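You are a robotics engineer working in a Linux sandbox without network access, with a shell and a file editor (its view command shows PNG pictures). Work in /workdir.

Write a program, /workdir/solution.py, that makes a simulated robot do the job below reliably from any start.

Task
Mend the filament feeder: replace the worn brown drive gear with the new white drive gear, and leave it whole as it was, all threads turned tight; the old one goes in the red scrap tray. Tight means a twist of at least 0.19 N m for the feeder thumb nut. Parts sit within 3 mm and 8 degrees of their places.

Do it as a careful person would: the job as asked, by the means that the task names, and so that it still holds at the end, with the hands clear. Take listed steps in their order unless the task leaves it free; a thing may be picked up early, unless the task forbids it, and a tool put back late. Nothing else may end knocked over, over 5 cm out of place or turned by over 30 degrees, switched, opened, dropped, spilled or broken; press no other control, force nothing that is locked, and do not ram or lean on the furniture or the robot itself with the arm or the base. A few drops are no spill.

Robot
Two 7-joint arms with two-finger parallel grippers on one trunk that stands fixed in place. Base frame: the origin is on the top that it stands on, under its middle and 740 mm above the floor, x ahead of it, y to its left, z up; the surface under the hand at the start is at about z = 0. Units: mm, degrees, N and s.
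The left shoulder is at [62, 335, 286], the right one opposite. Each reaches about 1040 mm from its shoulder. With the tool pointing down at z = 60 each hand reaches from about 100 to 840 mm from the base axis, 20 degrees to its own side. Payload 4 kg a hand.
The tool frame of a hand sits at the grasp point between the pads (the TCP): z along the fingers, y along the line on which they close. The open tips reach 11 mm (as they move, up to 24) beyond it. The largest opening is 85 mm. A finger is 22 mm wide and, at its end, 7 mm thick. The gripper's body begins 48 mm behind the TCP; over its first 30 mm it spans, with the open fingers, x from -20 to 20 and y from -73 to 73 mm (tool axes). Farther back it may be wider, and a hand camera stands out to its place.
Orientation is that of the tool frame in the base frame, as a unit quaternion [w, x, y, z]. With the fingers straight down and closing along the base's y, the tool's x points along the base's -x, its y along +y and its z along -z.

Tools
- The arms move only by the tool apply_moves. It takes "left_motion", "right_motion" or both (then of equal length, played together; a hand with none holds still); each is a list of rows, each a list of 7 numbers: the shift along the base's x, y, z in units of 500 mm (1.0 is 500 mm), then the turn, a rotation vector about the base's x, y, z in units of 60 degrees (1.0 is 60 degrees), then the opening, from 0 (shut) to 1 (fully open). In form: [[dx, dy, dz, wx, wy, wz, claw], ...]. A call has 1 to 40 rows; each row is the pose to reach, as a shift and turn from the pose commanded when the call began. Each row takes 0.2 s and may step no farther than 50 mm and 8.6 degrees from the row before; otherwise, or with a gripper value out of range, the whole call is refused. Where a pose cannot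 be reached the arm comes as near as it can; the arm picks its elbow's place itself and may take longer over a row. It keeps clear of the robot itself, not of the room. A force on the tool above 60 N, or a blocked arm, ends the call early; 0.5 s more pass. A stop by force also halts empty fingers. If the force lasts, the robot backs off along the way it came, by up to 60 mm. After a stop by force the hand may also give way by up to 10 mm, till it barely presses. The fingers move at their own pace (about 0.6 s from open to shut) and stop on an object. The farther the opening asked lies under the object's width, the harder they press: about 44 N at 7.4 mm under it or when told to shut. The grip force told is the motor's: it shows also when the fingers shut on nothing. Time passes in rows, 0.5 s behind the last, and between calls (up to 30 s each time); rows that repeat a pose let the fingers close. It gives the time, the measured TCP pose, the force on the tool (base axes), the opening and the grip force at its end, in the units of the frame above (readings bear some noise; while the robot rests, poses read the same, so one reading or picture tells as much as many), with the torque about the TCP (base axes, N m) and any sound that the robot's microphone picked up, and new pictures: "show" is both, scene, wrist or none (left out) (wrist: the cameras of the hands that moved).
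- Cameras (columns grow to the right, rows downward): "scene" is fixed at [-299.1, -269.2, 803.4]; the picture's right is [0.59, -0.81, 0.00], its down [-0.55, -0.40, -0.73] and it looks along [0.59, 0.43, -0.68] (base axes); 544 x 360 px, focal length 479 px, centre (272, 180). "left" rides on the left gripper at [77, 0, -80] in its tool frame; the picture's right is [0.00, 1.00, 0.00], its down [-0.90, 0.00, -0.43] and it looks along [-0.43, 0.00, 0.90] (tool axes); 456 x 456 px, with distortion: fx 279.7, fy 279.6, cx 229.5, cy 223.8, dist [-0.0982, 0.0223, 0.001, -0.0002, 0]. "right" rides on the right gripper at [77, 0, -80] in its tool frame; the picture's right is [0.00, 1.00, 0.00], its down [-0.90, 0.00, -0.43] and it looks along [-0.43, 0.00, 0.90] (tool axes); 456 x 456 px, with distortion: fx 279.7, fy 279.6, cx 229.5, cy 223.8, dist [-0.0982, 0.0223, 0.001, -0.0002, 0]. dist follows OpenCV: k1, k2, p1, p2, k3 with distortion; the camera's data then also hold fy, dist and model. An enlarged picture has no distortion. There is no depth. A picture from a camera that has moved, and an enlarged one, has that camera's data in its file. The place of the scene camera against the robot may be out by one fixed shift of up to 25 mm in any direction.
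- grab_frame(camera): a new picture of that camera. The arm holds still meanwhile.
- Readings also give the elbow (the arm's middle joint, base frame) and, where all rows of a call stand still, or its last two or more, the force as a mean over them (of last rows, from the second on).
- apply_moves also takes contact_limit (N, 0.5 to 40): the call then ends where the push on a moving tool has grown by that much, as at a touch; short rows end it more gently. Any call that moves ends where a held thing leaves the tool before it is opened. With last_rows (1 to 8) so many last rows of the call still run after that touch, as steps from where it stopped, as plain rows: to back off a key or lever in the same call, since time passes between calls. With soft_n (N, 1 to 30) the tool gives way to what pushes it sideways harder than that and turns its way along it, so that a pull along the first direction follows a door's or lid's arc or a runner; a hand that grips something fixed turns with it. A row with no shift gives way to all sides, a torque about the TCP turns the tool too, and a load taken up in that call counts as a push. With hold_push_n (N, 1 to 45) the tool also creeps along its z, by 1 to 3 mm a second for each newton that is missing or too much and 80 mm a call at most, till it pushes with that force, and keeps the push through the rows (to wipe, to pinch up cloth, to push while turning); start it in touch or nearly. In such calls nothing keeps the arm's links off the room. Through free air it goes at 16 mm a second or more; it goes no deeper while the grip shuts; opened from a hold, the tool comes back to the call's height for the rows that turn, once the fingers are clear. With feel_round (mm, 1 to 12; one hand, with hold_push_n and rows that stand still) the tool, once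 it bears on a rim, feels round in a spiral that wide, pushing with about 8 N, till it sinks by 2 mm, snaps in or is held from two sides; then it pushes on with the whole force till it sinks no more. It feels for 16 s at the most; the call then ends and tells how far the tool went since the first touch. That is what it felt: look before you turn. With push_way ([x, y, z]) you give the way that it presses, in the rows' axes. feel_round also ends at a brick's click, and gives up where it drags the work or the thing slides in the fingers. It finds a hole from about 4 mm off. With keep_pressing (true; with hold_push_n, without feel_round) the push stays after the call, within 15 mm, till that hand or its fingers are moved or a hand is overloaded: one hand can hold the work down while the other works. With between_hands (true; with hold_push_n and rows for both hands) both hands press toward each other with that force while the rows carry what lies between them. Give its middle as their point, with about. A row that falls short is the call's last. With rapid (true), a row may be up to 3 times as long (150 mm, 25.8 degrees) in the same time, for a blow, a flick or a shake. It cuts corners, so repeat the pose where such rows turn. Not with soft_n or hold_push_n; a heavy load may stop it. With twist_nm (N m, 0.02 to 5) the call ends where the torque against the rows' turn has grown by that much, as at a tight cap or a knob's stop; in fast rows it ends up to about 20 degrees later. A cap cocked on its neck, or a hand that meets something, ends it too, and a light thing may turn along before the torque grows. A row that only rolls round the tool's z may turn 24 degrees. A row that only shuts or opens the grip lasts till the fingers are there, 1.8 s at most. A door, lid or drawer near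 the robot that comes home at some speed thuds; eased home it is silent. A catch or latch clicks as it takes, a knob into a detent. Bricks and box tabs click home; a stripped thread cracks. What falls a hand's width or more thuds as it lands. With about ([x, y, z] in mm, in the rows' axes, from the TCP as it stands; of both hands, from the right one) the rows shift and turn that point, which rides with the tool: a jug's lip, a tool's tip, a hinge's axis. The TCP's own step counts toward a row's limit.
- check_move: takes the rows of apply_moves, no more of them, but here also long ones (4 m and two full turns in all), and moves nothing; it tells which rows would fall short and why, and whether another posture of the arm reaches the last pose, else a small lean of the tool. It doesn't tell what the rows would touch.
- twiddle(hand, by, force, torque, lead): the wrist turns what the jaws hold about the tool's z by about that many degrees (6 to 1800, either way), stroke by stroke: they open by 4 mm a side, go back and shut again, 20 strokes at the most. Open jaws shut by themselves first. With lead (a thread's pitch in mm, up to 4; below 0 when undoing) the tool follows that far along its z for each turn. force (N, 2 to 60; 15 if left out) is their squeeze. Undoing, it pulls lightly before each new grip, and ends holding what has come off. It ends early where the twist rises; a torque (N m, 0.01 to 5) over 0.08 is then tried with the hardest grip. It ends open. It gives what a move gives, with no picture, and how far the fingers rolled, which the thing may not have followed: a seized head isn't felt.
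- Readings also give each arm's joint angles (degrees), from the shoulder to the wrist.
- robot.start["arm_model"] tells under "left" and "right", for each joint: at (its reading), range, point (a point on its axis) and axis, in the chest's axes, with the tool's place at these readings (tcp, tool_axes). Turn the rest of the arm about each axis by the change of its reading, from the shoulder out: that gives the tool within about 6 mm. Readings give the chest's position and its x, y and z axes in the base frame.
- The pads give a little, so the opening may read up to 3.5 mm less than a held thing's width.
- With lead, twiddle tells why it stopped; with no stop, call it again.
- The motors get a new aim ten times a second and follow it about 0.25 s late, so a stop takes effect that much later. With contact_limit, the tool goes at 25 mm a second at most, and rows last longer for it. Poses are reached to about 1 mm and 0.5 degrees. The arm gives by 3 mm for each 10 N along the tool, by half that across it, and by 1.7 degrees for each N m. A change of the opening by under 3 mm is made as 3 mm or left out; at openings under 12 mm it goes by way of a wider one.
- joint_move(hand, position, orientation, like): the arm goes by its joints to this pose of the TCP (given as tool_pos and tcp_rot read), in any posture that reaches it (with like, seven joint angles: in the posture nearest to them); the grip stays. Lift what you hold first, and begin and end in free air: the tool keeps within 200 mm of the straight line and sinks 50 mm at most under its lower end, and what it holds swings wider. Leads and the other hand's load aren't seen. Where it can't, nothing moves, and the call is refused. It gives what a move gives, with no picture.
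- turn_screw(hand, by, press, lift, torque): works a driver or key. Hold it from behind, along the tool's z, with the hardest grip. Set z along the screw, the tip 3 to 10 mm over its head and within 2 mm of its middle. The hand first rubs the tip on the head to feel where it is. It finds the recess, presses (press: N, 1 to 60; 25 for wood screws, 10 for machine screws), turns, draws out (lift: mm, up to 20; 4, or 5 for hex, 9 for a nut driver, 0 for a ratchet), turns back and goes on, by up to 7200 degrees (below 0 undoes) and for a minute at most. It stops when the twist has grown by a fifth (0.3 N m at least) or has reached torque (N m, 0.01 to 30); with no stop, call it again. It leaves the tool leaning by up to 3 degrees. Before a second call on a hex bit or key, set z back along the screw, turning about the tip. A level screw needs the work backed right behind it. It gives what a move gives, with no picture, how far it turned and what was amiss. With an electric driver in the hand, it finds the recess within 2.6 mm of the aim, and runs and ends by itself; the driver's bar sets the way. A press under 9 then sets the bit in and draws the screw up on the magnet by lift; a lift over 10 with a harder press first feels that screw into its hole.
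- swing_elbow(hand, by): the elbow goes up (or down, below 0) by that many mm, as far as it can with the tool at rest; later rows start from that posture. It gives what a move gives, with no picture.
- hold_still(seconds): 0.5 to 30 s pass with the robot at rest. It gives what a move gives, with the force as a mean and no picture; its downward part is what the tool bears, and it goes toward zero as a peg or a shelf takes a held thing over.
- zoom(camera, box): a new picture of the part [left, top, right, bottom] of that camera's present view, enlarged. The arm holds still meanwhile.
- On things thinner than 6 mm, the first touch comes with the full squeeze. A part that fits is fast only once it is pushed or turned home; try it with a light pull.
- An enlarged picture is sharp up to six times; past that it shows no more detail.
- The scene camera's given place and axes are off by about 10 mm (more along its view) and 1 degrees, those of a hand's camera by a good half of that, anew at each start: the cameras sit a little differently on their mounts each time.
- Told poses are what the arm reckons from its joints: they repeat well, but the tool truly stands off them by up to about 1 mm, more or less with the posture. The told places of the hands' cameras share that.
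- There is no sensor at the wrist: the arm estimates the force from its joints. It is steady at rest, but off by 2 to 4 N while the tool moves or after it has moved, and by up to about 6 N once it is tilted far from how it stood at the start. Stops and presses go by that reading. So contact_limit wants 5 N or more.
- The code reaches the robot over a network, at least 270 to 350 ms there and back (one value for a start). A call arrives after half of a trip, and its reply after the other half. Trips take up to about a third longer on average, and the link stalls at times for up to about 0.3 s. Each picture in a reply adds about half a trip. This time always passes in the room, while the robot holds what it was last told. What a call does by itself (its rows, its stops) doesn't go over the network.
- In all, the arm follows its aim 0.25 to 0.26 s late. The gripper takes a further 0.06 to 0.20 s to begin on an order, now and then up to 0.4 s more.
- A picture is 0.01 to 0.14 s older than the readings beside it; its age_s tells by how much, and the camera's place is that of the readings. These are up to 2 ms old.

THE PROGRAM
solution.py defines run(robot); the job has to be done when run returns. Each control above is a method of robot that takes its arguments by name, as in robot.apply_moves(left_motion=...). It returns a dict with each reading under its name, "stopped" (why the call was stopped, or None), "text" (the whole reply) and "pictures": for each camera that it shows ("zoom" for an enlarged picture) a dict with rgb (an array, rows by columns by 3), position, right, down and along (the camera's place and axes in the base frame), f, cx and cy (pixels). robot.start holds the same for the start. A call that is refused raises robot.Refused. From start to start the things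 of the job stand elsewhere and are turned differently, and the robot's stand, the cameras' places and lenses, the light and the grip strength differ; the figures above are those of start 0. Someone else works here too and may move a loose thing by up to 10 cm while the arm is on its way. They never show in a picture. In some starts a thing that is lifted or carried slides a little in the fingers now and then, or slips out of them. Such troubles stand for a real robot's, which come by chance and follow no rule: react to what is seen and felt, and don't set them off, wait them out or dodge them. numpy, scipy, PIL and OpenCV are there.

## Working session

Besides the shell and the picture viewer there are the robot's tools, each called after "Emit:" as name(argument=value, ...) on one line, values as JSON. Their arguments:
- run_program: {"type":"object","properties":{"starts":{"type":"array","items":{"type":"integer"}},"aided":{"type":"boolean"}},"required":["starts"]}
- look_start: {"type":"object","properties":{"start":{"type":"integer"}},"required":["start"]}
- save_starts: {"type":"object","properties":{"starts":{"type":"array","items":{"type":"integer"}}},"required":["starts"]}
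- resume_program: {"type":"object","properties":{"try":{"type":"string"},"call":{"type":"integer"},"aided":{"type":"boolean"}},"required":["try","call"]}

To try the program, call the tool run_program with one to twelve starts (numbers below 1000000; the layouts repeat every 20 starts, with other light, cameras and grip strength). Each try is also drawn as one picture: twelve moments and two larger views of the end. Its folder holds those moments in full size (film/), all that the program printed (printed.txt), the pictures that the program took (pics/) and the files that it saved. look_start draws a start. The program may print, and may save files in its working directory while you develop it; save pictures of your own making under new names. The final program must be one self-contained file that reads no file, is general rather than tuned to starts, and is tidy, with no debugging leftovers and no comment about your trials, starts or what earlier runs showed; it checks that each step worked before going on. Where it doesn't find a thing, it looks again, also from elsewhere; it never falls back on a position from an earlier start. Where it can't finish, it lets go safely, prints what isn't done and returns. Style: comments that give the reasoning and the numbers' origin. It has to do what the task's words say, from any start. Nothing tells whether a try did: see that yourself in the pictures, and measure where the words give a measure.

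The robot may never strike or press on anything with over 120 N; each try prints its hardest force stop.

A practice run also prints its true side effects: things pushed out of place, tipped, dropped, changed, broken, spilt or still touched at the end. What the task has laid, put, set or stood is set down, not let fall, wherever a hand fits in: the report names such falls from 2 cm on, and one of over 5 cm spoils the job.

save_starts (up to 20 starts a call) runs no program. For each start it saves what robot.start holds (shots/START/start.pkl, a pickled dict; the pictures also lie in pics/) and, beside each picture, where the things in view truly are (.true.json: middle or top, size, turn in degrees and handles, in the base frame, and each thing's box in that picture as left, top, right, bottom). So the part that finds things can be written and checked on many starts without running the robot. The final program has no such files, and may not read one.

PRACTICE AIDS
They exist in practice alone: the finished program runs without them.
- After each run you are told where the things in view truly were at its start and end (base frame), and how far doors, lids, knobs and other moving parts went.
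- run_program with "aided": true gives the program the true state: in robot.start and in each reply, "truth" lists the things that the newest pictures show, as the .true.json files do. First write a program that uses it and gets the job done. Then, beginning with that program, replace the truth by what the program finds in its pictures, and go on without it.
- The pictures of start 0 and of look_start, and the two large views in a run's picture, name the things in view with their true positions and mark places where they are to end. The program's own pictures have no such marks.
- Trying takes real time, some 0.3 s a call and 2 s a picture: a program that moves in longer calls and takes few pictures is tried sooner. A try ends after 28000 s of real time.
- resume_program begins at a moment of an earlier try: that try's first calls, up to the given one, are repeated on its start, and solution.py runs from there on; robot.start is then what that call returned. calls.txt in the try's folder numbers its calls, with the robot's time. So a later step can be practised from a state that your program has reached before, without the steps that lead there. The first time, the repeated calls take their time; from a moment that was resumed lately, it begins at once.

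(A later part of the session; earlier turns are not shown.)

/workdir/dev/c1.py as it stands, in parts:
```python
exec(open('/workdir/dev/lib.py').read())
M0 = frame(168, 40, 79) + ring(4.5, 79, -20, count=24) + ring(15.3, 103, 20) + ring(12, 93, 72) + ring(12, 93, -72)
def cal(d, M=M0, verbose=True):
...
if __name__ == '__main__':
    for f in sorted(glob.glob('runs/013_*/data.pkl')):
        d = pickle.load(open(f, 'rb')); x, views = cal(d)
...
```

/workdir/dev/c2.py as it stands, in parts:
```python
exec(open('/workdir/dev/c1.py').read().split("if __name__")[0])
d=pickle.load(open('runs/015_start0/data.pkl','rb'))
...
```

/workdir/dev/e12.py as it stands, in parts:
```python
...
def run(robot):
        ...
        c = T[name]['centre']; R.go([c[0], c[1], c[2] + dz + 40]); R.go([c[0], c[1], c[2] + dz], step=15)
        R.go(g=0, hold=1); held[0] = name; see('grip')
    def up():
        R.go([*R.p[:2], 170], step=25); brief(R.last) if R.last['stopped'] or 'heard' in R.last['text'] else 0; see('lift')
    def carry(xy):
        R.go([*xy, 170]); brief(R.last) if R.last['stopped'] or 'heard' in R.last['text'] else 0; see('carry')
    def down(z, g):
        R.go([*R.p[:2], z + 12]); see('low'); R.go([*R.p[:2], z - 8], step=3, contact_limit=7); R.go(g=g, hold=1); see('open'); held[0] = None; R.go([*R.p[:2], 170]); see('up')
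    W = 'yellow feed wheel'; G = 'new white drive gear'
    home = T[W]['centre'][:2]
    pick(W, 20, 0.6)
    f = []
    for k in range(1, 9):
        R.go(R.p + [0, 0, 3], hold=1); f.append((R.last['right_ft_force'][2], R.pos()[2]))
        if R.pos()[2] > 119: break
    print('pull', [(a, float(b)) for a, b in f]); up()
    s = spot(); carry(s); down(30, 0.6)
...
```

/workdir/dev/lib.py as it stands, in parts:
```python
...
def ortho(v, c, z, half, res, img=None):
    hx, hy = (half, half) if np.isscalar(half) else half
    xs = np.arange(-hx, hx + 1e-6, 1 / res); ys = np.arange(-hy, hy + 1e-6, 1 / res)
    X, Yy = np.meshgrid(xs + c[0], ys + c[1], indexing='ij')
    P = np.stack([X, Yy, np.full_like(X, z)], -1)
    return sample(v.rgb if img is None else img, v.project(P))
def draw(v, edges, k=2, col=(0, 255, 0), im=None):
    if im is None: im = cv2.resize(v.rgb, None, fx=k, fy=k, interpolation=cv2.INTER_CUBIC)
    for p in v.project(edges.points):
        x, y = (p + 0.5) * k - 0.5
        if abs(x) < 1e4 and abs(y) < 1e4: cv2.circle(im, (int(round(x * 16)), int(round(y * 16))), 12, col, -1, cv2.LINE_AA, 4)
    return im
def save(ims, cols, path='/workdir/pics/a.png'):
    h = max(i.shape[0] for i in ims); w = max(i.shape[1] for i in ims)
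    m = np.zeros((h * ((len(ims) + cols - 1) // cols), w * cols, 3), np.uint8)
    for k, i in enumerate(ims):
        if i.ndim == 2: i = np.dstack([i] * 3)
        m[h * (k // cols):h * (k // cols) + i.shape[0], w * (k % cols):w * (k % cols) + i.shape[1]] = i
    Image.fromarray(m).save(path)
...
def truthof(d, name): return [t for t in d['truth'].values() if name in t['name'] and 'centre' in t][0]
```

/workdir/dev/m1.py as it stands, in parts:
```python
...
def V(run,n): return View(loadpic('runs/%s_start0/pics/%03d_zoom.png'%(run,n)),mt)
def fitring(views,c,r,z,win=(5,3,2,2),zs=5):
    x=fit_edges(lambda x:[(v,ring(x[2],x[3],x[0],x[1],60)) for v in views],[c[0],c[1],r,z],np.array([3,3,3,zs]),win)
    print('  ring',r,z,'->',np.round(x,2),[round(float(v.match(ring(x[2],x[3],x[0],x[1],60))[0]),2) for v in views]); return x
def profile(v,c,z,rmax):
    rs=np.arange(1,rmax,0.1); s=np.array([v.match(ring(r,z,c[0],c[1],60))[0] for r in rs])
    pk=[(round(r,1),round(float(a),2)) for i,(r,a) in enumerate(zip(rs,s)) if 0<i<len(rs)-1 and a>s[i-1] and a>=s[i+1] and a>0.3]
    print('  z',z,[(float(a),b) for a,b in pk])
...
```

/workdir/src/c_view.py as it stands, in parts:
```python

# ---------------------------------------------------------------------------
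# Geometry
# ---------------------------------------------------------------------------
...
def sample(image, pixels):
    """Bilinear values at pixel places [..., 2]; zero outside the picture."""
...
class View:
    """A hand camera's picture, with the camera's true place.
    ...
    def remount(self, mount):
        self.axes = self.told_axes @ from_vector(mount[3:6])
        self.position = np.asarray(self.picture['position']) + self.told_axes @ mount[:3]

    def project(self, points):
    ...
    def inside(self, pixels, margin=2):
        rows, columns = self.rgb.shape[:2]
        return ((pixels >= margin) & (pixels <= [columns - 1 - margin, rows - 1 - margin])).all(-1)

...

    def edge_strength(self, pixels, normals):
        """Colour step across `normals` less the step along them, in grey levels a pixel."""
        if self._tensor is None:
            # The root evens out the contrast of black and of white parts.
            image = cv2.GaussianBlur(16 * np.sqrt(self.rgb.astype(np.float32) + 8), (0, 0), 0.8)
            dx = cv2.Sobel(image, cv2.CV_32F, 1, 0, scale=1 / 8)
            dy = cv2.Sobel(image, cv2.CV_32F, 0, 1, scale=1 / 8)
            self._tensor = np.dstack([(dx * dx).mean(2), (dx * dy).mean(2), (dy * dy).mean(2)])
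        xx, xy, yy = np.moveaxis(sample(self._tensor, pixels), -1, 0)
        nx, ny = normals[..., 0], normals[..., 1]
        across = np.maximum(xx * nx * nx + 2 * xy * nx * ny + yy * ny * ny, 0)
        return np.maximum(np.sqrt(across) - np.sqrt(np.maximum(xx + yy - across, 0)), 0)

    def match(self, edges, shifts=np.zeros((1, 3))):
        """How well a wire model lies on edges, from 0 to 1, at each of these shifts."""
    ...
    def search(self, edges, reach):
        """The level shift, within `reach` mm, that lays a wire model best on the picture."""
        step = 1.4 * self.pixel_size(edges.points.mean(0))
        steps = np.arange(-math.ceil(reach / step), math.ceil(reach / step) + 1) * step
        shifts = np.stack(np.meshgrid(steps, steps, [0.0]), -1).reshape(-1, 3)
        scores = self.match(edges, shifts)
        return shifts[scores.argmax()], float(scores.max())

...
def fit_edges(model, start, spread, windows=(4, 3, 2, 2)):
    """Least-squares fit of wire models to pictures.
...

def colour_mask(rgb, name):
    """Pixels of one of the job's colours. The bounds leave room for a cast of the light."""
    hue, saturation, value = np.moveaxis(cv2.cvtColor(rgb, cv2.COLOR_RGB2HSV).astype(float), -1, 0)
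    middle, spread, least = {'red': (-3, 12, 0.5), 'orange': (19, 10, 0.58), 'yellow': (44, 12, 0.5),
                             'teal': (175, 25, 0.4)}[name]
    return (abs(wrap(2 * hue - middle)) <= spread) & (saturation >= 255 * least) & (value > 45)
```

```bash
cd /workdir; cat > src/b_geometry.py <<'EOF'


# ---------------------------------------------------------------------------
# Geometry (mm and degrees throughout)
# ---------------------------------------------------------------------------

UP = np.array([0.0, 0.0, 1.0])


def turn(axis, degrees):
    return Rotation.from_euler(axis, degrees, degrees=True).as_matrix()


def from_vector(degrees):
    return Rotation.from_rotvec(degrees, degrees=True).as_matrix()


def to_vector(rotation):
    return Rotation.from_matrix(rotation).as_rotvec(degrees=True)


def wrap(angle, period=360.0):
    return (angle + period / 2) % period - period / 2


def heading(vector):
    return math.degrees(math.atan2(vector[1], vector[0]))


def tilt(rotation):
    """How far a thing's z axis leans from the upright."""
    return math.degrees(math.acos(np.clip(rotation[2, 2], -1, 1)))


def at_height(point, z):
    return np.array([point[0], point[1], z], float)


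def gap(a, b):
    """Level distance of two points."""
    return math.hypot(a[0] - b[0], a[1] - b[1])


def around(reach, step):
    """Evenly spaced values from -reach to reach, zero among them."""
    count = math.ceil(reach / step)
    return np.arange(-count, count + 1) * step


def lattice(xs, ys, zs):
    """All combinations, as rows of x, y, z."""
    return np.stack(np.meshgrid(xs, ys, zs, indexing='ij'), -1).reshape(-1, 3).astype(float)


class Edges:
    """A wire model: points on a thing's edges, each with its edge's direction."""

    def __init__(self, points, tangents):
        self.points, self.tangents = np.asarray(points, float), np.asarray(tangents, float)

    def __add__(self, other):
        return Edges(np.vstack([self.points, other.points]), np.vstack([self.tangents, other.tangents]))

    def placed(self, position, rotation=np.eye(3)):
        return Edges(self.points @ rotation.T + position, self.tangents @ rotation.T)

    def repeated(self, count):
        """With copies of itself evenly round the z axis."""
        return sum((self.placed(0, turn('z', 360 * k / count)) for k in range(1, count)), self)

    def only(self, keep):
        return Edges(self.points[keep], self.tangents[keep])


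def ring(radius, z, x=0.0, count=32, flutes=0, depth=0.0):
    """A level circle, or with `flutes` a wave of that many crests that swings by `depth` about it."""
    a = np.arange(count) * 2 * math.pi / count
    outward, onward = np.c_[np.cos(a), np.sin(a), 0 * a], np.c_[-np.sin(a), np.cos(a), 0 * a]
    radii = (radius + depth * np.cos(flutes * a))[:, None]
    tangents = radii * onward - (depth * flutes * np.sin(flutes * a))[:, None] * outward
    return Edges(radii * outward + [x, 0, z], tangents / np.linalg.norm(tangents, axis=1, keepdims=True))


def line(start, end, spacing=3.0):
    start, end = np.array(start, float), np.array(end, float)
    length = np.linalg.norm(end - start)
    count = max(1, round(length / spacing))
    share = (np.arange(count) + 0.5) / count
    return Edges(start + share[:, None] * (end - start), np.tile((end - start) / length, (count, 1)))


def frame(length, width, z):
    x, y = length / 2, width / 2
    return (line((-x, y, z), (x, y, z)) + line((x, -y, z), (x, y, z))).repeated(2)
EOF
python3 - <<'EOF'
s=open('/workdir/src/c_view.py').read()
i=s.index('# ---------------------------------------------------------------------------\n# Pictures')
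s='\n\n'+s[i:]
s=s[:s.index('def colour_mask')].rstrip()+'\n'
s=s.replace('''        steps = np.arange(-math.ceil(reach / step), math.ceil(reach / step) + 1) * step
        shifts = np.stack(np.meshgrid(steps, steps, [0.0]), -1).reshape(-1, 3)
''','''        shifts = lattice(around(reach, step), around(reach, step), [0])
''')
open('/workdir/src/c_view.py','w').write(s)
EOF
cat > src/d_parts.py <<'EOF'


# ---------------------------------------------------------------------------
# The things of the job. Sizes were measured in enlarged hand-camera pictures;
# each thing's z runs up from its foot.
# ---------------------------------------------------------------------------

class Shape:
    """What a thing looks like.

    `drums` are the solid cylinders (radius, bottom, top) that hide its farther
    edges. The wires repeat every `period` degrees round z; None means round.
    """

    def __init__(self, wires, height, drums=(), period=None):
        self.wires, self.height, self.drums, self.period = wires, height, drums, period
        self.middle = np.array([0, 0, height / 2])
        self.radius = float(np.hypot(*wires.points[:, :2].T).max())

    def spins(self):
        """Turns about z, close enough together that one of them lays the flutes or teeth right."""
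        return [0.0] if self.period is None else np.arange(5) * self.period / 5

    def seen_from(self, view, position, rotation):
        """The edges, in the thing's own axes, that this view can see."""
        eye = (view.position - position) @ rotation
        wires = self.wires
        if math.hypot(*eye[:2]) > abs(eye[2]):
            # From the side, the drums' outlines count as well.
            for radius, bottom, top in self.drums:
                side = line((0, radius + 0.3, bottom), (0, radius + 0.3, top), 1.0).repeated(2)
                wires += side.placed(0, turn('z', heading(eye)))
        start, ray = wires.points, eye - wires.points
        a = (ray[:, :2] ** 2).sum(1) + 1e-9
        b = (ray[:, :2] * start[:, :2]).sum(1) / a
        hidden = np.zeros(len(start), bool)
        for radius, bottom, top in self.drums:
            # The stretches of each sight line inside the drum's wall and between its faces.
            half = np.sqrt(np.maximum(b * b - ((start[:, :2] ** 2).sum(1) - radius ** 2) / a, 0))
            faces = (np.array([[bottom + 0.2], [top - 0.2]]) - start[:, 2]) / (ray[:, 2] + 1e-9)
            hidden |= np.maximum(np.maximum(-b - half, faces.min(0)), 0) < np.minimum(-b + half, faces.max(0))
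        return wires.only(~hidden & view.inside(view.project(start @ rotation.T + position)))


def fluted(radius, depth, flutes, *heights):
    rims = [ring(radius, z, count=6 * flutes, flutes=flutes, depth=depth) for z in heights]
    return sum(rims[1:], rims[0])


WHEEL = Shape(fluted(15.2, 0.8, 12, 10, 19) + ring(8, 0), 19, [(7.7, 0, 10), (14.2, 10, 19)], 30)
NUT = Shape(fluted(12.0, 0.4, 20, 5, 14) + ring(3.2, 14, count=48) + ring(3.2, 0) + ring(7.5, 0),
            14, [(7.2, 0, 5), (11.4, 5, 14)], 18)
BEARING = Shape(sum((ring(r, z) for r in (6, 9.4, 10.8) for z in (0, 7)), ring(4.5, 0) + ring(4.5, 7)),
                7, [(10.6, 0, 7)])
TOOTH = sum((line((28.5, 1.3 * side, z), (31.5, 0.7 * side, z)) for side in (1, -1) for z in (14.7, 21.5)),
            Edges(np.empty((0, 3)), np.empty((0, 3))))
GEAR = Shape(TOOTH.repeated(30) + ring(4.1, 32, count=48) + ring(9.4, 32, count=48) + ring(27.2, 22.2, count=60)
             + ring(4.1, 0) + ring(8, 0) + ring(27.2, 14, count=60),
             32, [(7.7, 0, 14), (27, 14, 22.2), (9.1, 22.2, 32)], 12)
# Rails hide the middle of the cover's long edges.
COVER_RIM = frame(168, 40, 5)
COVER_RIM = COVER_RIM.only(abs(COVER_RIM.points[:, 0]) > 47)
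COVER = Shape(COVER_RIM + (ring(4.4, 5, 20, 20) + ring(3.7, 5, 72, 16)).repeated(2), 12)
TRAY = Shape(frame(120, 100, 28), 28)
TRAY_FLOOR = 4.0

# The feeder's own axes: x along the cover, toward the wheel, from under the cover's middle.
CLOSED_FEEDER = (COVER_RIM.placed([0, 0, 74]) + ring(4.4, 79, -20, 24) + ring(15.2, 103, 20, 40)
                 + (ring(12, 93, 72) + ring(3.2, 93, 72, 20)).repeated(2))
# Its fixed parts, as boxes (length, width, top) and as posts (x, radius, top).
FEEDER_BOXES = [(190, 100, 7), (176, 72, 34)]
FEEDER_POSTS = [(-20, 4, 78), (20, 12, 57), (20, 3, 98), (72, 7, 74), (-72, 7, 74), (72, 3, 86), (-72, 3, 86)]


class Part:
    """A part that is taken off or put on, and where it was last known to be.

    Its seat is at `station` along the feeder with its foot at `seat`, on a
    shaft or stud that ends at `entry`. It is gripped across `width`, with the
    fingertips `tips` above its foot.
    """

    def __init__(self, name, shape, colour, station, seat, entry, width, tips):
        self.name, self.shape, self.colour = name, shape, colour
        self.station, self.seat, self.entry = station, seat, entry
        self.width, self.tips = width, tips
        self.position, self.rotation = None, np.eye(3)
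        self.mounted = False
        self.bearing = None  # the hand's bearing when it last let go of the part

    @property
    def middle(self):
        return self.position + self.rotation @ self.shape.middle


def best_pose(shape, view, position, rotations, shifts):
    """Of these rotations about the thing's middle, and these shifts, the pose that matches best."""
    middle = position + rotations[0] @ shape.middle
    best = (-1.0, position, rotations[0])
    for rotation in rotations:
        foot = middle - rotation @ shape.middle
        wires = shape.seen_from(view, foot, rotation)
        if len(wires.points) >= 20:
            scores = view.match(wires.placed(foot, rotation), shifts)
            if scores.max() > best[0]:
                best = (float(scores.max()), foot + shifts[scores.argmax()], rotation)
    return best


def fit_pose(shape, views, position, rotation, spread, axes=np.eye(3)):
    """Refines a pose; gives (match, position, rotation).

    `spread` is how far it may shift along, and turn about, each of `axes`.
    """
    wires = [shape.seen_from(view, position, rotation) for view in views]
    if min(len(seen.points) for seen in wires) < 20:
        return 0.0, position, rotation

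    def pose(values):
        turned = from_vector(axes @ values[3:]) @ rotation
        return position + axes @ values[:3] + (rotation - turned) @ shape.middle, turned

    def model(values):
        placing = pose(values)
        return [(view, seen.placed(*placing)) for view, seen in zip(views, wires)]

    values = fit_edges(model, np.zeros(6), np.array(spread, float))
    return (float(np.mean([view.match(edges)[0] for view, edges in model(values)])), *pose(values))
EOF
cat > dev/t1.py <<'EOF'
exec(open('/workdir/dev/m1.py').read().split("if __name__")[0])
import time
s=pickle.load(open('/workdir/shots/0/start.pkl','rb'))
q=s['right_tcp_rot']; R0=Rotation.from_quat([*q[1:],q[0]]).as_matrix(); v0=View(s['pictures']['right'],np.zeros(6))
off=R0.T@(v0.position-np.array(s['right_tool_pos'])); ax=R0.T@v0.told_axes
ims=[]
for run,n,shape,h in (('007',119,BEARING,25.5),('007',122,BEARING,25.5),('008',171,BEARING,24),('007',132,GEAR,48),('007',135,GEAR,48),('007',152,GEAR,48),('007',156,GEAR,48),('008',199,NUT,27.6),('008',204,NUT,27.6),('009',208,NUT,27.6),('009',222,WHEEL,30.4),('009',226,WHEEL,30.4)):
    v=V(run,n); R=v.told_axes@ax.T; p=np.array(v.picture['position'])-R@off
    t=time.time()
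    pos=p+R@[0,0,h]; rot=R@np.diag([-1,1,-1])
    sc0,pos,rot=best_pose(shape,v,pos,[rot@turn('z',a) for a in shape.spins()],lattice(around(3,.25),around(.8,.25),[0])@R.T)
    sc,pos,rot=fit_pose(shape,[v],pos,rot,[2,.5,2,.5,4,10],R)
    a=R.T@rot[:,2]
    print(run,n,'%.2f %.2f'%(sc0,sc),np.round(R.T@(pos-p),2),h,'lean %.1f side %.1f'%(math.degrees(math.atan2(-a[0],-a[2])),math.degrees(a[1])),np.round(p,1),'%.1fs'%(time.time()-t))
    ims.append(draw(v,shape.seen_from(v,pos,rot).placed(pos,rot),1))
save(ims,4)
EOF
python3 dev/t1.py
```

```text
007 119 0.62 0.67 [-1.66 -0.14 27.29] 25.5 lean -1.6 side 0.1 [184.5 178.9  91.9] 0.0s
007 122 0.68 0.72 [-1.61 -0.16 27.99] 25.5 lean -0.8 side -0.1 [184.4 179.7 147.2] 0.0s
008 171 0.70 0.73 [-3.79 -0.14 25.62] 24 lean -1.1 side 0.1 [185.  180.5 103.3] 0.0s
007 132 0.29 0.29 [-1.600e-01 -2.000e-02  4.809e+01] 48 lean 0.1 side -0.7 [184.9 179.9  82.3] 0.0s
007 135 0.38 0.37 [ 0.09 -0.21 47.88] 48 lean 0.4 side -0.0 [184.5 179.4 160.3] 0.0s
007 152 0.37 0.38 [ 0.97 -0.14 47.87] 48 lean 0.4 side -0.2 [272.3  75.5  48.4] 0.0s
007 156 0.40 0.40 [ 0.89 -0.15 48.  ] 48 lean 0.4 side -0.1 [184.7 179.  130.8] 0.0s
008 199 0.57 0.59 [ 1.25 -0.26 27.2 ] 27.6 lean 0.1 side 0.4 [299.6 -21.1  27.4] 0.0s
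008 204 0.63 0.65 [ 1.06 -0.25 27.37] 27.6 lean -0.0 side 0.4 [184.9 270.4 121.4] 0.0s
009 208 0.64 0.65 [ 1.16 -0.22 27.35] 27.6 lean 0.1 side 0.2 [184.6 269.9 112.4] 0.0s
009 222 0.50 0.62 [-0.45 -0.2  30.62] 30.4 lean 0.4 side 0.1 [298.8 -80.8  30.5] 0.0s
009 226 0.43 0.52 [-0.62 -0.2  30.74] 30.4 lean 0.3 side 0.1 [184.5 219.8 134.8] 0.0s
```

```bash
cd /workdir; cat > dev/t2.py <<'EOF'
exec(open('/workdir/dev/m1.py').read().split("if __name__")[0])
v=V('007',119); b=[V('006',n) for n in (94,97,99)]+[v]
for r in (4.0,4.5,6,9.4,10.1,10.8):
    x=fitring(b,(184.3,179.5),r,73,(3,2,2))
im=ortho(v,(184.3,179.5),73,14,28)
for r in (4,6,8,10,11): cv2.circle(im,(392,392),r*28,(0,255,0),1)
w=V('007',122); im2=ortho(w,(184.3,180.2),128.3,14,28)
for r in (4,6,8,10,11): cv2.circle(im2,(392,392),r*28,(0,255,0),1)
save([im,im2],2)
EOF
python3 dev/t2.py
```

```text
  ring 4.0 73 -> [184.3 179.5   4.   73. ] [0.0, 0.0, 0.0, 0.0]
  ring 4.5 73 -> [184.3 179.5   4.5  73. ] [0.0, 0.0, 0.0, 0.0]
  ring 6 73 -> [184.3 179.5   6.   73. ] [0.0, 0.0, 0.0, 0.0]
  ring 9.4 73 -> [184.3 179.5   9.4  73. ] [0.0, 0.0, 0.0, 0.0]
  ring 10.1 73 -> [184.3 179.5  10.1  73. ] [0.0, 0.0, 0.0, 0.0]
  ring 10.8 73 -> [184.3 179.5  10.8  73. ] [0.0, 0.0, 0.0, 0.0]
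```

View /workdir/pics/a.png

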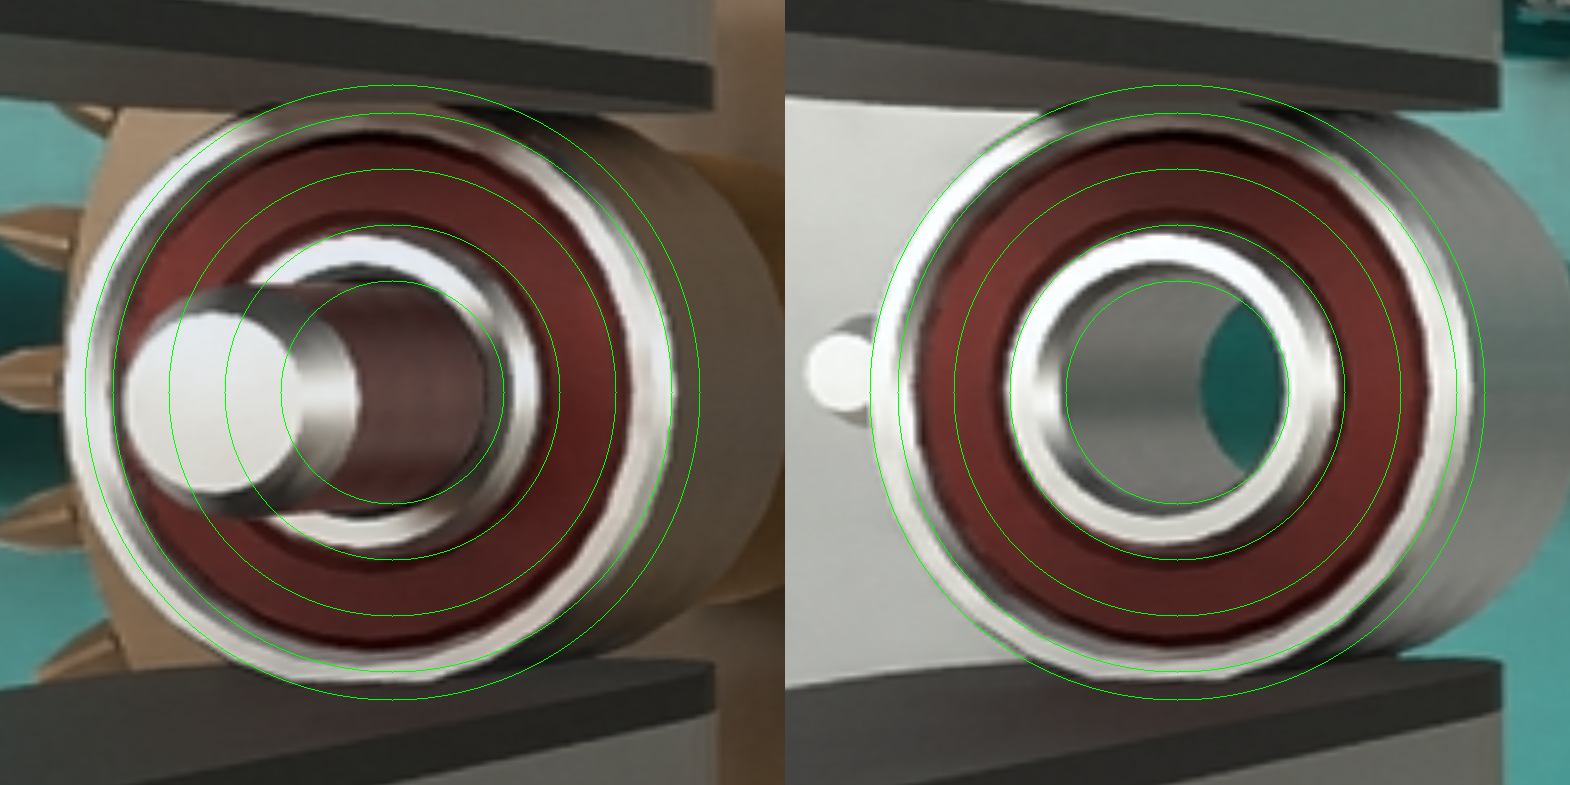

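```bash
cd /workdir; sed -i 's/ring(x\[2\],x\[3\],x\[0\],x\[1\],60)/ring(x[2],x[3],count=60).placed([x[0],x[1],0])/g; s/ring(r,z,c\[0\],c\[1\],60)/ring(r,z,count=60).placed([c[0],c[1],0])/' dev/m1.py; cat > dev/t2.py <<'EOF'
exec(open('/workdir/dev/m1.py').read().split("if __name__")[0])
v=V('007',119); b=[V('006',n) for n in (94,97,99)]+[v]
for w in b:
  s,_=w.search((ring(9.25,73)+ring(5.9,73)).placed([184.3,179.5,0]),2)
  for r in (4.5,5.9,9.25,10.7):
    x=fitring([w],(184.3+s[0],179.5+s[1]),r,73,(2,2),zs=.001)
for w,z in ((V('007',122),128.3),(V('008',171),86.3)):
  s,_=w.search((ring(9.25,z)+ring(5.9,z)).placed([184.3,179.5,0]),4)
  for r in (4.5,5.9,9.25,10.7):
    x=fitring([w],(184.3+s[0],179.5+s[1]),r,z,(2,2),zs=.001)
EOF
python3 dev/t2.py
```

```text
  ring 4.5 73 -> [183.82 179.48   4.55  73.  ] [0.65]
  ring 5.9 73 -> [184.35 179.52   5.89  73.  ] [0.66]
  ring 9.25 73 -> [184.09 179.49   9.46  73.  ] [0.79]
  ring 10.7 73 -> [183.9  179.49  10.66  73.  ] [0.8]
  ring 4.5 73 -> [184.23 179.72   4.58  73.  ] [0.61]
  ring 5.9 73 -> [184.66 179.25   5.9   73.  ] [0.7]
  ring 9.25 73 -> [184.45 179.42   9.43  73.  ] [0.77]
  ring 10.7 73 -> [184.41 179.37  10.76  73.  ] [0.76]
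  ring 4.5 73 -> [184.59 179.37   4.61  73.  ] [0.54]
  ring 5.9 73 -> [184.96 178.98   5.94  73.  ] [0.64]
  ring 9.25 73 -> [184.72 179.17   9.3   73.  ] [0.78]
  ring 10.7 73 -> [185.1  178.75  10.56  73.  ] [0.6]
  ring 4.5 73 -> [184.29 178.33   4.57  73.  ] [0.5]
  ring 5.9 73 -> [184.3  178.88   5.91  73.  ] [0.61]
  ring 9.25 73 -> [184.27 178.74   9.32  73.  ] [0.86]
  ring 10.7 73 -> [184.26 178.73  10.85  73.  ] [0.64]
  ring 4.5 128.3 -> [184.19 179.57   4.53 128.3 ] [0.83]
  ring 5.9 128.3 -> [184.26 180.04   5.89 128.3 ] [0.83]
  ring 9.25 128.3 -> [184.19 180.     9.25 128.3 ] [0.87]
  ring 10.7 128.3 -> [184.21 180.    10.68 128.3 ] [0.57]
  ring 4.5 86.3 -> [184.87 177.94   4.57  86.3 ] [0.76]
  ring 5.9 86.3 -> [184.87 178.37   5.95  86.3 ] [0.83]
  ring 9.25 86.3 -> [184.86 178.31   9.29  86.3 ] [0.88]
  ring 10.7 86.3 -> [184.87 178.26  10.81  86.3 ] [0.63]
```

```bash
cd /workdir; python3 - <<'EOF'
s=open('src/d_parts.py').read()
s=s.replace('''BEARING = Shape(sum((ring(r, z) for r in (6, 9.4, 10.8) for z in (0, 7)), ring(4.5, 0) + ring(4.5, 7)),
                7, [(10.6, 0, 7)])
TOOTH = sum((line((28.5, 1.3 * side, z), (31.5, 0.7 * side, z)) for side in (1, -1) for z in (14.7, 21.5)),
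            Edges(np.empty((0, 3)), np.empty((0, 3))))
''','''BEARING = Shape(joined([ring(r, z) for r in (5.9, 9.27, 10.75) for z in (0.5, 6.5)])
                + ring(4.55, 0) + ring(4.55, 7), 7, [(10.6, 0.5, 6.5)])
TOOTH = joined([line((28.5, 1.3 * side, z), (31.5, 0.7 * side, z)) for side in (1, -1) for z in (14.7, 21.5)])
''')
s=s.replace('''    rims = [ring(radius, z, count=6 * flutes, flutes=flutes, depth=depth) for z in heights]
    return sum(rims[1:], rims[0])
''','''    return joined([ring(radius, z, count=6 * flutes, flutes=flutes, depth=depth) for z in heights])
''')
open('src/d_parts.py','w').write(s)
s=open('src/b_geometry.py').read()
s=s.replace('''        return sum((self.placed(0, turn('z', 360 * k / count)) for k in range(1, count)), self)
''','''        return joined([self.placed(0, turn('z', 360 * k / count)) for k in range(count)])
''')
s=s.replace('''def ring(radius''','''def joined(models):
    return sum(models[1:], models[0])


def ring(radius''')
open('src/b_geometry.py','w').write(s)
EOF
python3 dev/t1.py | head -3
cat > src/e_bench.py <<'EOF'


# ---------------------------------------------------------------------------
# The bench from above: colours, free table, and how high things stand
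# ---------------------------------------------------------------------------

class Grid:
    """Level cells over a part of the bench: rows along x, columns along y."""

    def __init__(self, low, high, step):
        self.low, self.step = np.array(low[:2], float), step
        xs, ys = (np.arange(low[k], high[k] + step / 2, step) for k in range(2))
        self.shape = (len(xs), len(ys))
        self.cells = lattice(xs, ys, [0]).reshape(*self.shape, 3)

    def index(self, points):
        cell = np.rint((np.asarray(points)[..., :2] - self.low) / self.step).astype(int)
        return tuple(np.clip(cell[..., k], 0, self.shape[k] - 1) for k in range(2))

    def flatten(self, view, image, z):
        """An image of this view as it would look from straight above, for things at height z."""
        return sample(image, view.project(self.cells + z * UP))

    def disc(self, centre, radius):
        return np.hypot(self.cells[..., 0] - centre[0], self.cells[..., 1] - centre[1]) <= radius

    def box(self, centre, angle, length, width):
        local = (self.cells - at_height(centre, 0)) @ turn('z', angle)
        return (abs(local[..., 0]) <= length / 2) & (abs(local[..., 1]) <= width / 2)


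# All that the arm can get at in front of the robot, and a hand's width round it.
BENCH = Grid((-100, -620), (760, 620), 2.0)

# Hue and its tolerance (degrees), least and most saturation. The bounds leave
# room for the light's colour cast.
HUES = {'red': (-3, 14, 0.5, 1.0), 'orange': (19, 10, 0.55, 1.0), 'yellow': (44, 12, 0.45, 1.0),
        'brown': (27, 12, 0.33, 0.68), 'dark red': (0, 18, 0.35, 1.0)}


def coloured(view, colour):
    """For each pixel, from 0 to 1, whether it has this colour."""
    hue, saturation, value = np.moveaxis(cv2.cvtColor(view.rgb.astype(np.float32) / 255, cv2.COLOR_RGB2HSV), -1, 0)
    if colour in HUES:
        middle, spread, least, most = HUES[colour]
        return ((abs(wrap(hue - middle)) <= spread) & (saturation >= least) & (saturation <= most)
                & (value > 0.15)).astype(np.float32)
    # Black and white go by the grey table, which fills most of any picture's lighter half.
    share = value / np.percentile(value, 65)
    ramp = (share - 0.95) / 0.3 if colour == 'white' else (0.75 - share) / 0.25
    return (np.clip(ramp, 0, 1) * (saturation < 0.35)).astype(np.float32)


def bare_table(view):
    """The pixels that show table: the largest stretch that no sharp edge crosses."""
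    dx, dy = view.gradients()
    slope = np.sqrt((dx * dx + dy * dy).mean(2))
    # The table's grain and the camera's noise set the median; outlines stand well over it.
    edges = ndimage.binary_opening(slope > max(1.6, 3.5 * np.median(slope)), np.ones((2, 2)))
    labels, _ = ndimage.label(~ndimage.binary_dilation(edges, iterations=2))
    table = labels == 1 + np.bincount(labels.ravel())[1:].argmax()
    return ndimage.binary_dilation(table, iterations=2).astype(np.float32)


def carve(views):
    """How high anything can stand in each cell of the bench.

    Where a view sees table through a point in the air, that point is empty. What
    no view has seen through counts as tall.
    """
    coarse = Grid(BENCH.low, BENCH.cells[-1, -1], 2 * BENCH.step)
    tables = [bare_table(view) for view in views]
    heights = np.full(coarse.shape, 330.0, np.float32)
    unseen = np.ones(coarse.shape, bool)
    for z in range(0, 330, 10):
        points = coarse.cells[unseen] + z * UP
        empty = np.any([sample(table, view.project(points)) > 0.5 for view, table in zip(views, tables)], 0)
        heights[coarse.index(points[empty])] = z
        unseen[coarse.index(points[empty])] = False
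    return heights[coarse.index(BENCH.cells)]


def rectangles(view, colour, z, length, width):
    """Centre and heading of each patch of this colour that has about this size at height z."""
    mask = BENCH.flatten(view, coloured(view, colour), z) > 0.5
    # Closing bridges what stands on the patch, such as the wheel on the cover.
    labels, _ = ndimage.label(cv2.morphologyEx(mask.astype(np.uint8), cv2.MORPH_CLOSE, np.ones((7, 7))))
    for label in np.flatnonzero(np.bincount(labels.ravel())[1:] * BENCH.step ** 2 > 0.4 * length * width) + 1:
        centre, sides, angle = cv2.minAreaRect(BENCH.cells[labels == label][:, :2].astype(np.float32))
        # A seen side wall makes a patch larger, a blurred rim smaller.
        if -14 < max(sides) - length < 24 and -10 < min(sides) - width < 28:
            yield at_height(centre, 0), angle + (90 if sides[1] > sides[0] else 0)


def patches(views, colour, radius, z):
    """Places, the likeliest first, where a patch of this colour and radius stands out at height z."""
    size = round(1.6 * radius / BENCH.step) | 1
    scores = []
    for view in views:
        mask = BENCH.flatten(view, coloured(view, colour), z)
        inner, outer = cv2.blur(mask, (size, size)), cv2.blur(mask, (2 * size + 1, 2 * size + 1))
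        scores.append(np.maximum(inner - outer, 0))
    # Two views must agree where there are two, which fades what lies at other heights.
    score = np.sort(scores, 0)[-2:].mean(0)
    peaks = (score == ndimage.maximum_filter(score, size + 2)) & (score > 0.05)
    return [cell + z * UP for cell in BENCH.cells[peaks][np.argsort(-score[peaks])]]
EOF
python3 - <<'EOF'
s=open('/workdir/src/c_view.py').read()
s=s.replace('''    def edge_strength(self, pixels, normals):
        """Colour step across `normals` less the step along them, in grey levels a pixel."""
        if self._tensor is None:
            # The root evens out the contrast of black and of white parts.
            image = cv2.GaussianBlur(16 * np.sqrt(self.rgb.astype(np.float32) + 8), (0, 0), 0.8)
            dx = cv2.Sobel(image, cv2.CV_32F, 1, 0, scale=1 / 8)
            dy = cv2.Sobel(image, cv2.CV_32F, 0, 1, scale=1 / 8)
''','''    def gradients(self):
        """Each colour's slope to the right and downward, in grey levels a pixel."""
        # The root evens out the contrast of black and of white parts.
        image = cv2.GaussianBlur(16 * np.sqrt(self.rgb.astype(np.float32) + 8), (0, 0), 0.8)
        return cv2.Sobel(image, cv2.CV_32F, 1, 0, scale=1 / 8), cv2.Sobel(image, cv2.CV_32F, 0, 1, scale=1 / 8)

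    def edge_strength(self, pixels, normals):
        """The colour slope across `normals` less the slope along them."""
        if self._tensor is None:
            dx, dy = self.gradients()
''')
open('/workdir/src/c_view.py','w').write(s)
EOF
cat > dev/t3.py <<'EOF'
exec(open('/workdir/dev/c1.py').read().split("if __name__")[0].replace('ring(4.5, 79, -20, count=24)','ring(4.5,79,-20)'))
import time
ims=[]
for f in sorted(glob.glob('runs/013_*/data.pkl')):
    d=pickle.load(open(f,'rb')); t=time.process_time()
    views=[View(p,np.zeros(6)) for p in d['survey']]
    print(f,[truthof(d,n)['centre'] for n in ('cover','new white','scrap')])
    print('  cover',[(np.round(c[:2]).tolist(),round(a)) for v in views for c,a in rectangles(v,'orange',79,168,40)])
    print('  tray',[(np.round(c[:2]).tolist(),round(a)) for v in views for c,a in rectangles(v,'red',28,120,100)])
    print('  gear',[c[:2].tolist() for c in patches(views,'white',30,22)[:5]])
    x,_=cal(d,CLOSED_FEEDER,False)
    for v in views: v.remount(x)
    H=carve(views); print('  %.1f'%(time.process_time()-t))
    im=cv2.applyColorMap((255*np.sqrt(H/330)).astype(np.uint8),cv2.COLORMAP_TURBO)[...,::-1]
    ims.append(np.ascontiguousarray(im))
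save(ims,3)
EOF
python3 dev/t3.py
```

```text
007 119 0.66 0.65 [ 0.41 -0.2  24.54] 25.5 lean -0.6 side 0.0 [184.5 178.9  91.9] 0.0s
007 122 0.76 0.75 [ 0.84 -0.21 24.75] 25.5 lean 0.2 side -0.1 [184.4 179.7 147.2] 0.0s
008 171 0.74 0.76 [-2.4  -0.18 23.67] 24 lean -0.8 side -0.0 [185.  180.5 103.3] 0.0s
runs/013_start11/data.pkl [[235.0, 150.0, 80.0], [223.0, 36.0, 16.0], [350.0, -250.0, 14.0]]
  cover [([232.0, 151.0], 86), ([230.0, 155.0], 86)]
  tray [([342.0, -247.0], 90)]
  gear [[218.0, 38.0], [518.0, 42.0], [544.0, -134.0], [-54.0, 122.0], [174.0, -334.0]]
  1.0
runs/013_start12/data.pkl [[185.0, 150.0, 80.0], [75.0, 191.0, 16.0], [300.0, -250.0, 14.0]]
  cover [([184.0, 154.0], 90), ([185.0, 153.0], 90)]
  tray [([300.0, -248.0], 90), ([301.0, -243.0], 90)]
  gear [[72.0, 196.0], [392.0, 10.0], [470.0, 72.0], [-50.0, 176.0], [-54.0, 124.0]]
  1.0
runs/013_start14/data.pkl [[235.0, 150.0, 80.0], [136.0, -32.0, 16.0], [350.0, -250.0, 14.0]]
  cover [([230.0, 149.0], 87), ([229.0, 152.0], 86)]
  tray [([342.0, -249.0], 90)]
  gear [[130.0, -32.0], [530.0, 166.0], [568.0, 362.0], [180.0, -332.0], [190.0, -106.0]]
  0.9
runs/013_start17/data.pkl [[185.0, 200.0, 80.0], [277.0, 30.0, 16.0], [300.0, -200.0, 14.0]]
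  cover [([185.0, 206.0], 90), ([187.0, 210.0], 90)]
  tray [([302.0, -192.0], 90), ([303.0, -187.0], 90)]
  gear [[278.0, 38.0], [362.0, 334.0], [484.0, 74.0], [518.0, 110.0], [400.0, 140.0]]
  0.9
runs/013_start18/data.pkl [[185.0, 50.0, 80.0], [257.0, -182.0, 16.0], [300.0, -350.0, 14.0]]
  cover [([189.0, 47.0], 89), ([188.0, 47.0], 87)]
  tray [([304.0, -353.0], 90), ([304.0, -336.0], 90)]
  gear [[260.0, -186.0], [426.0, 100.0], [502.0, -264.0], [606.0, -112.0], [164.0, -98.0]]
  0.9
runs/013_start2/data.pkl [[235.0, 200.0, 80.0], [378.0, 126.0, 16.0], [350.0, -200.0, 14.0]]
  cover [([241.0, 194.0], 85), ([238.0, 199.0], 85)]
  tray [([351.0, -205.0], 90)]
  gear [[380.0, 122.0], [516.0, 72.0], [178.0, -338.0], [184.0, 52.0], [178.0, 350.0]]
  0.9
runs/013_start5/data.pkl [[135.0, 50.0, 80.0], [213.0, -134.0, 16.0], [250.0, -350.0, 14.0]]
  cover [([132.0, 52.0], 90), ([134.0, 45.0], 90)]
  tray [([251.0, -351.0], 90)]
  gear [[212.0, -134.0], [534.0, -262.0], [564.0, -108.0], [398.0, 102.0], [468.0, 84.0]]
  0.9
runs/013_start8/data.pkl [[235.0, 100.0, 80.0], [135.0, -169.0, 16.0], [350.0, -300.0, 14.0]]
  cover [([239.0, 106.0], 86), ([237.0, 104.0], 86)]
  tray [([352.0, -296.0], 90), ([345.0, -294.0], 91)]
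  gear [[136.0, -162.0], [418.0, -140.0], [482.0, 70.0], [568.0, -66.0], [182.0, -44.0]]
  0.9
```

View /workdir/pics/a.png

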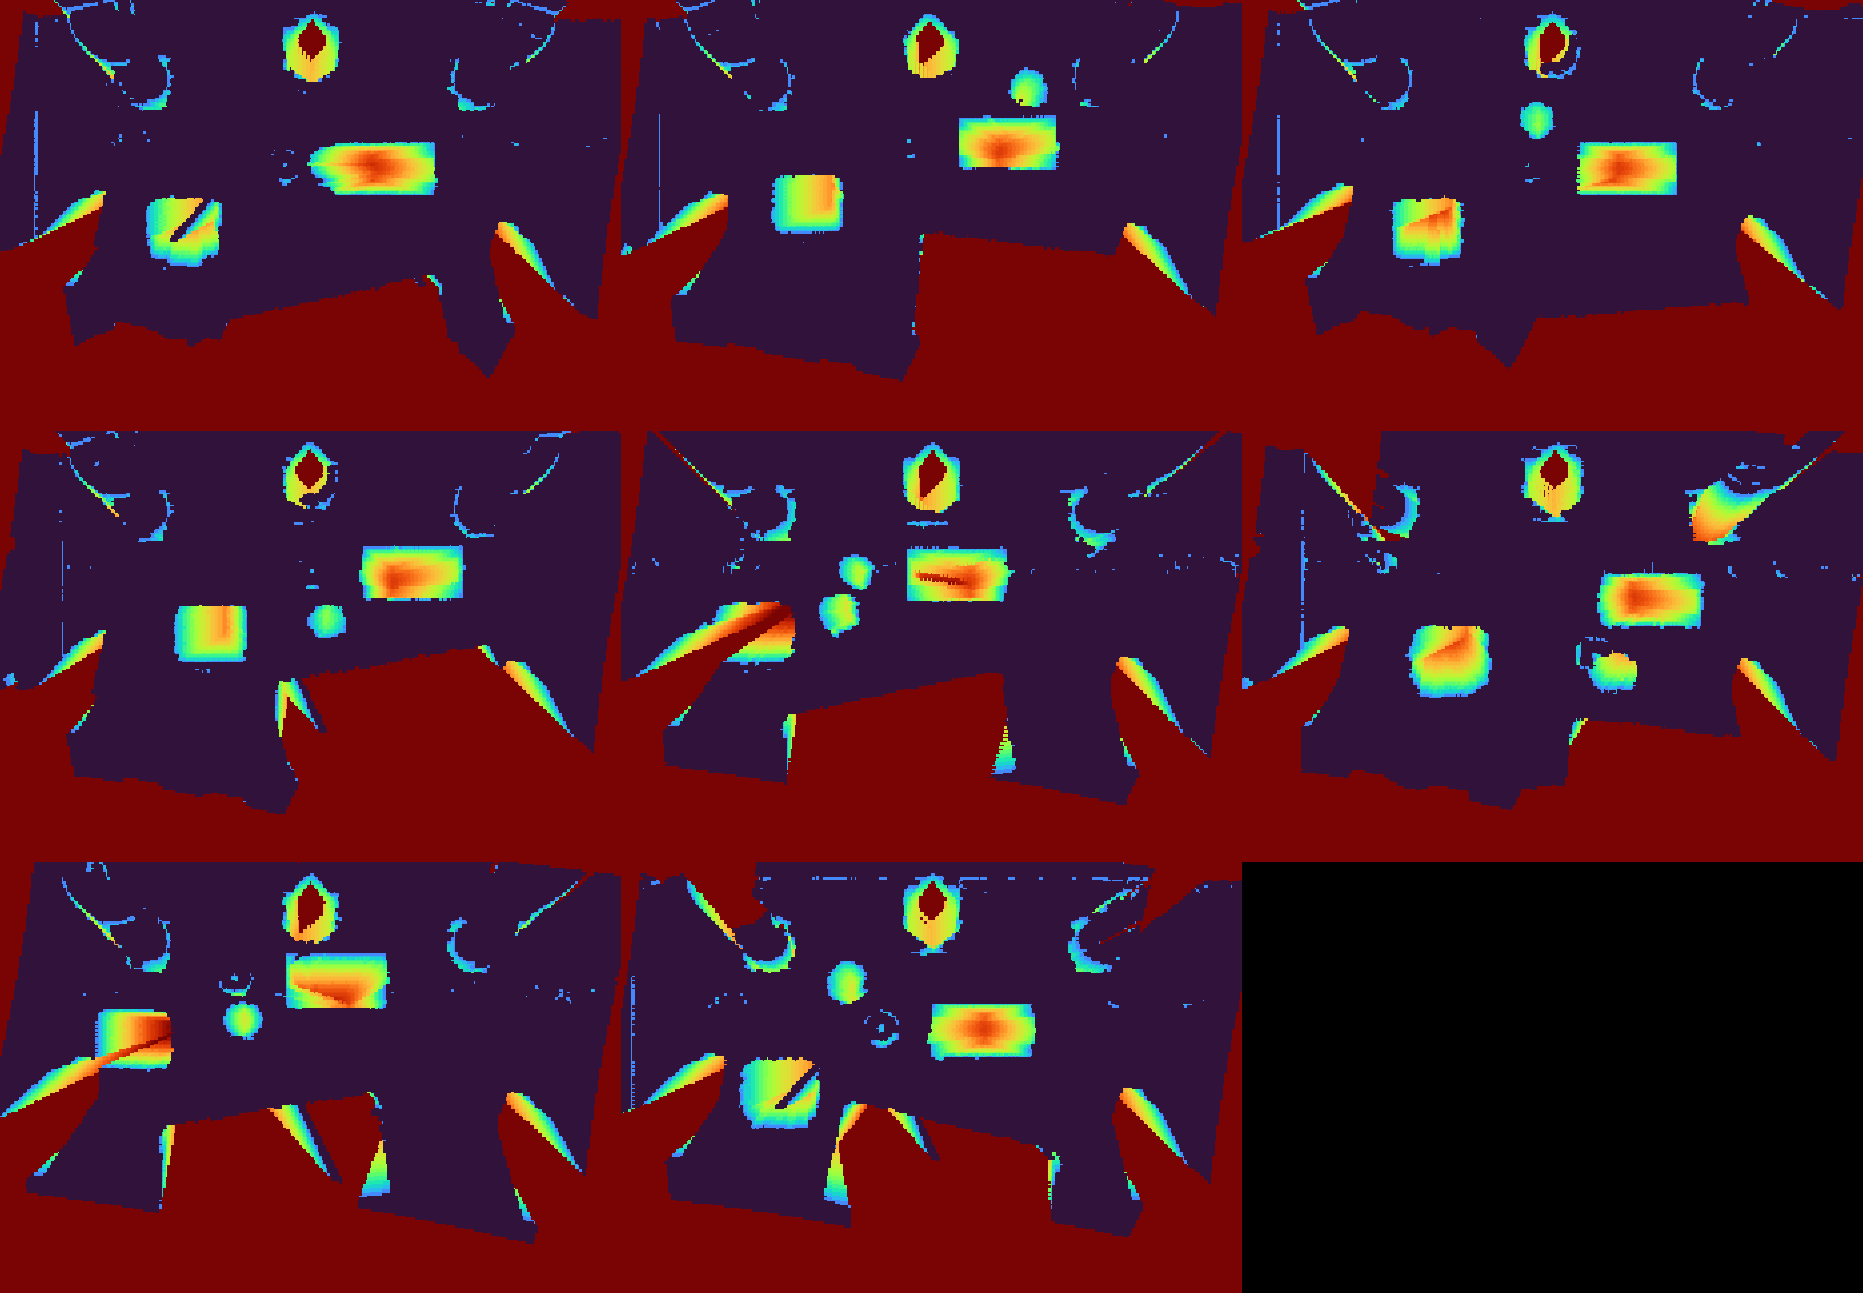

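```bash
cd /workdir; cat > dev/t4.py <<'EOF'
exec(open('/workdir/dev/lib.py').read())
ims=[]
for f in sorted(glob.glob('runs/013_*/data.pkl'))[:8]:
    d=pickle.load(open(f,'rb'))
    v=View(d['survey'][1],np.zeros(6))
    dx,dy=v.gradients(); s=np.sqrt((dx*dx+dy*dy).mean(2)); print(np.median(s))
    im=np.dstack([np.clip(s*60,0,255).astype(np.uint8)]*3); im[...,2]=np.maximum(im[...,2],bare_table(v)*110)
    ims.append(im)
save(ims,4)
EOF
python3 dev/t4.py
```

```text
0.71838486
0.94940245
0.9314608
0.8210851
0.67222065
0.54122543
0.75578594
0.6300175
```

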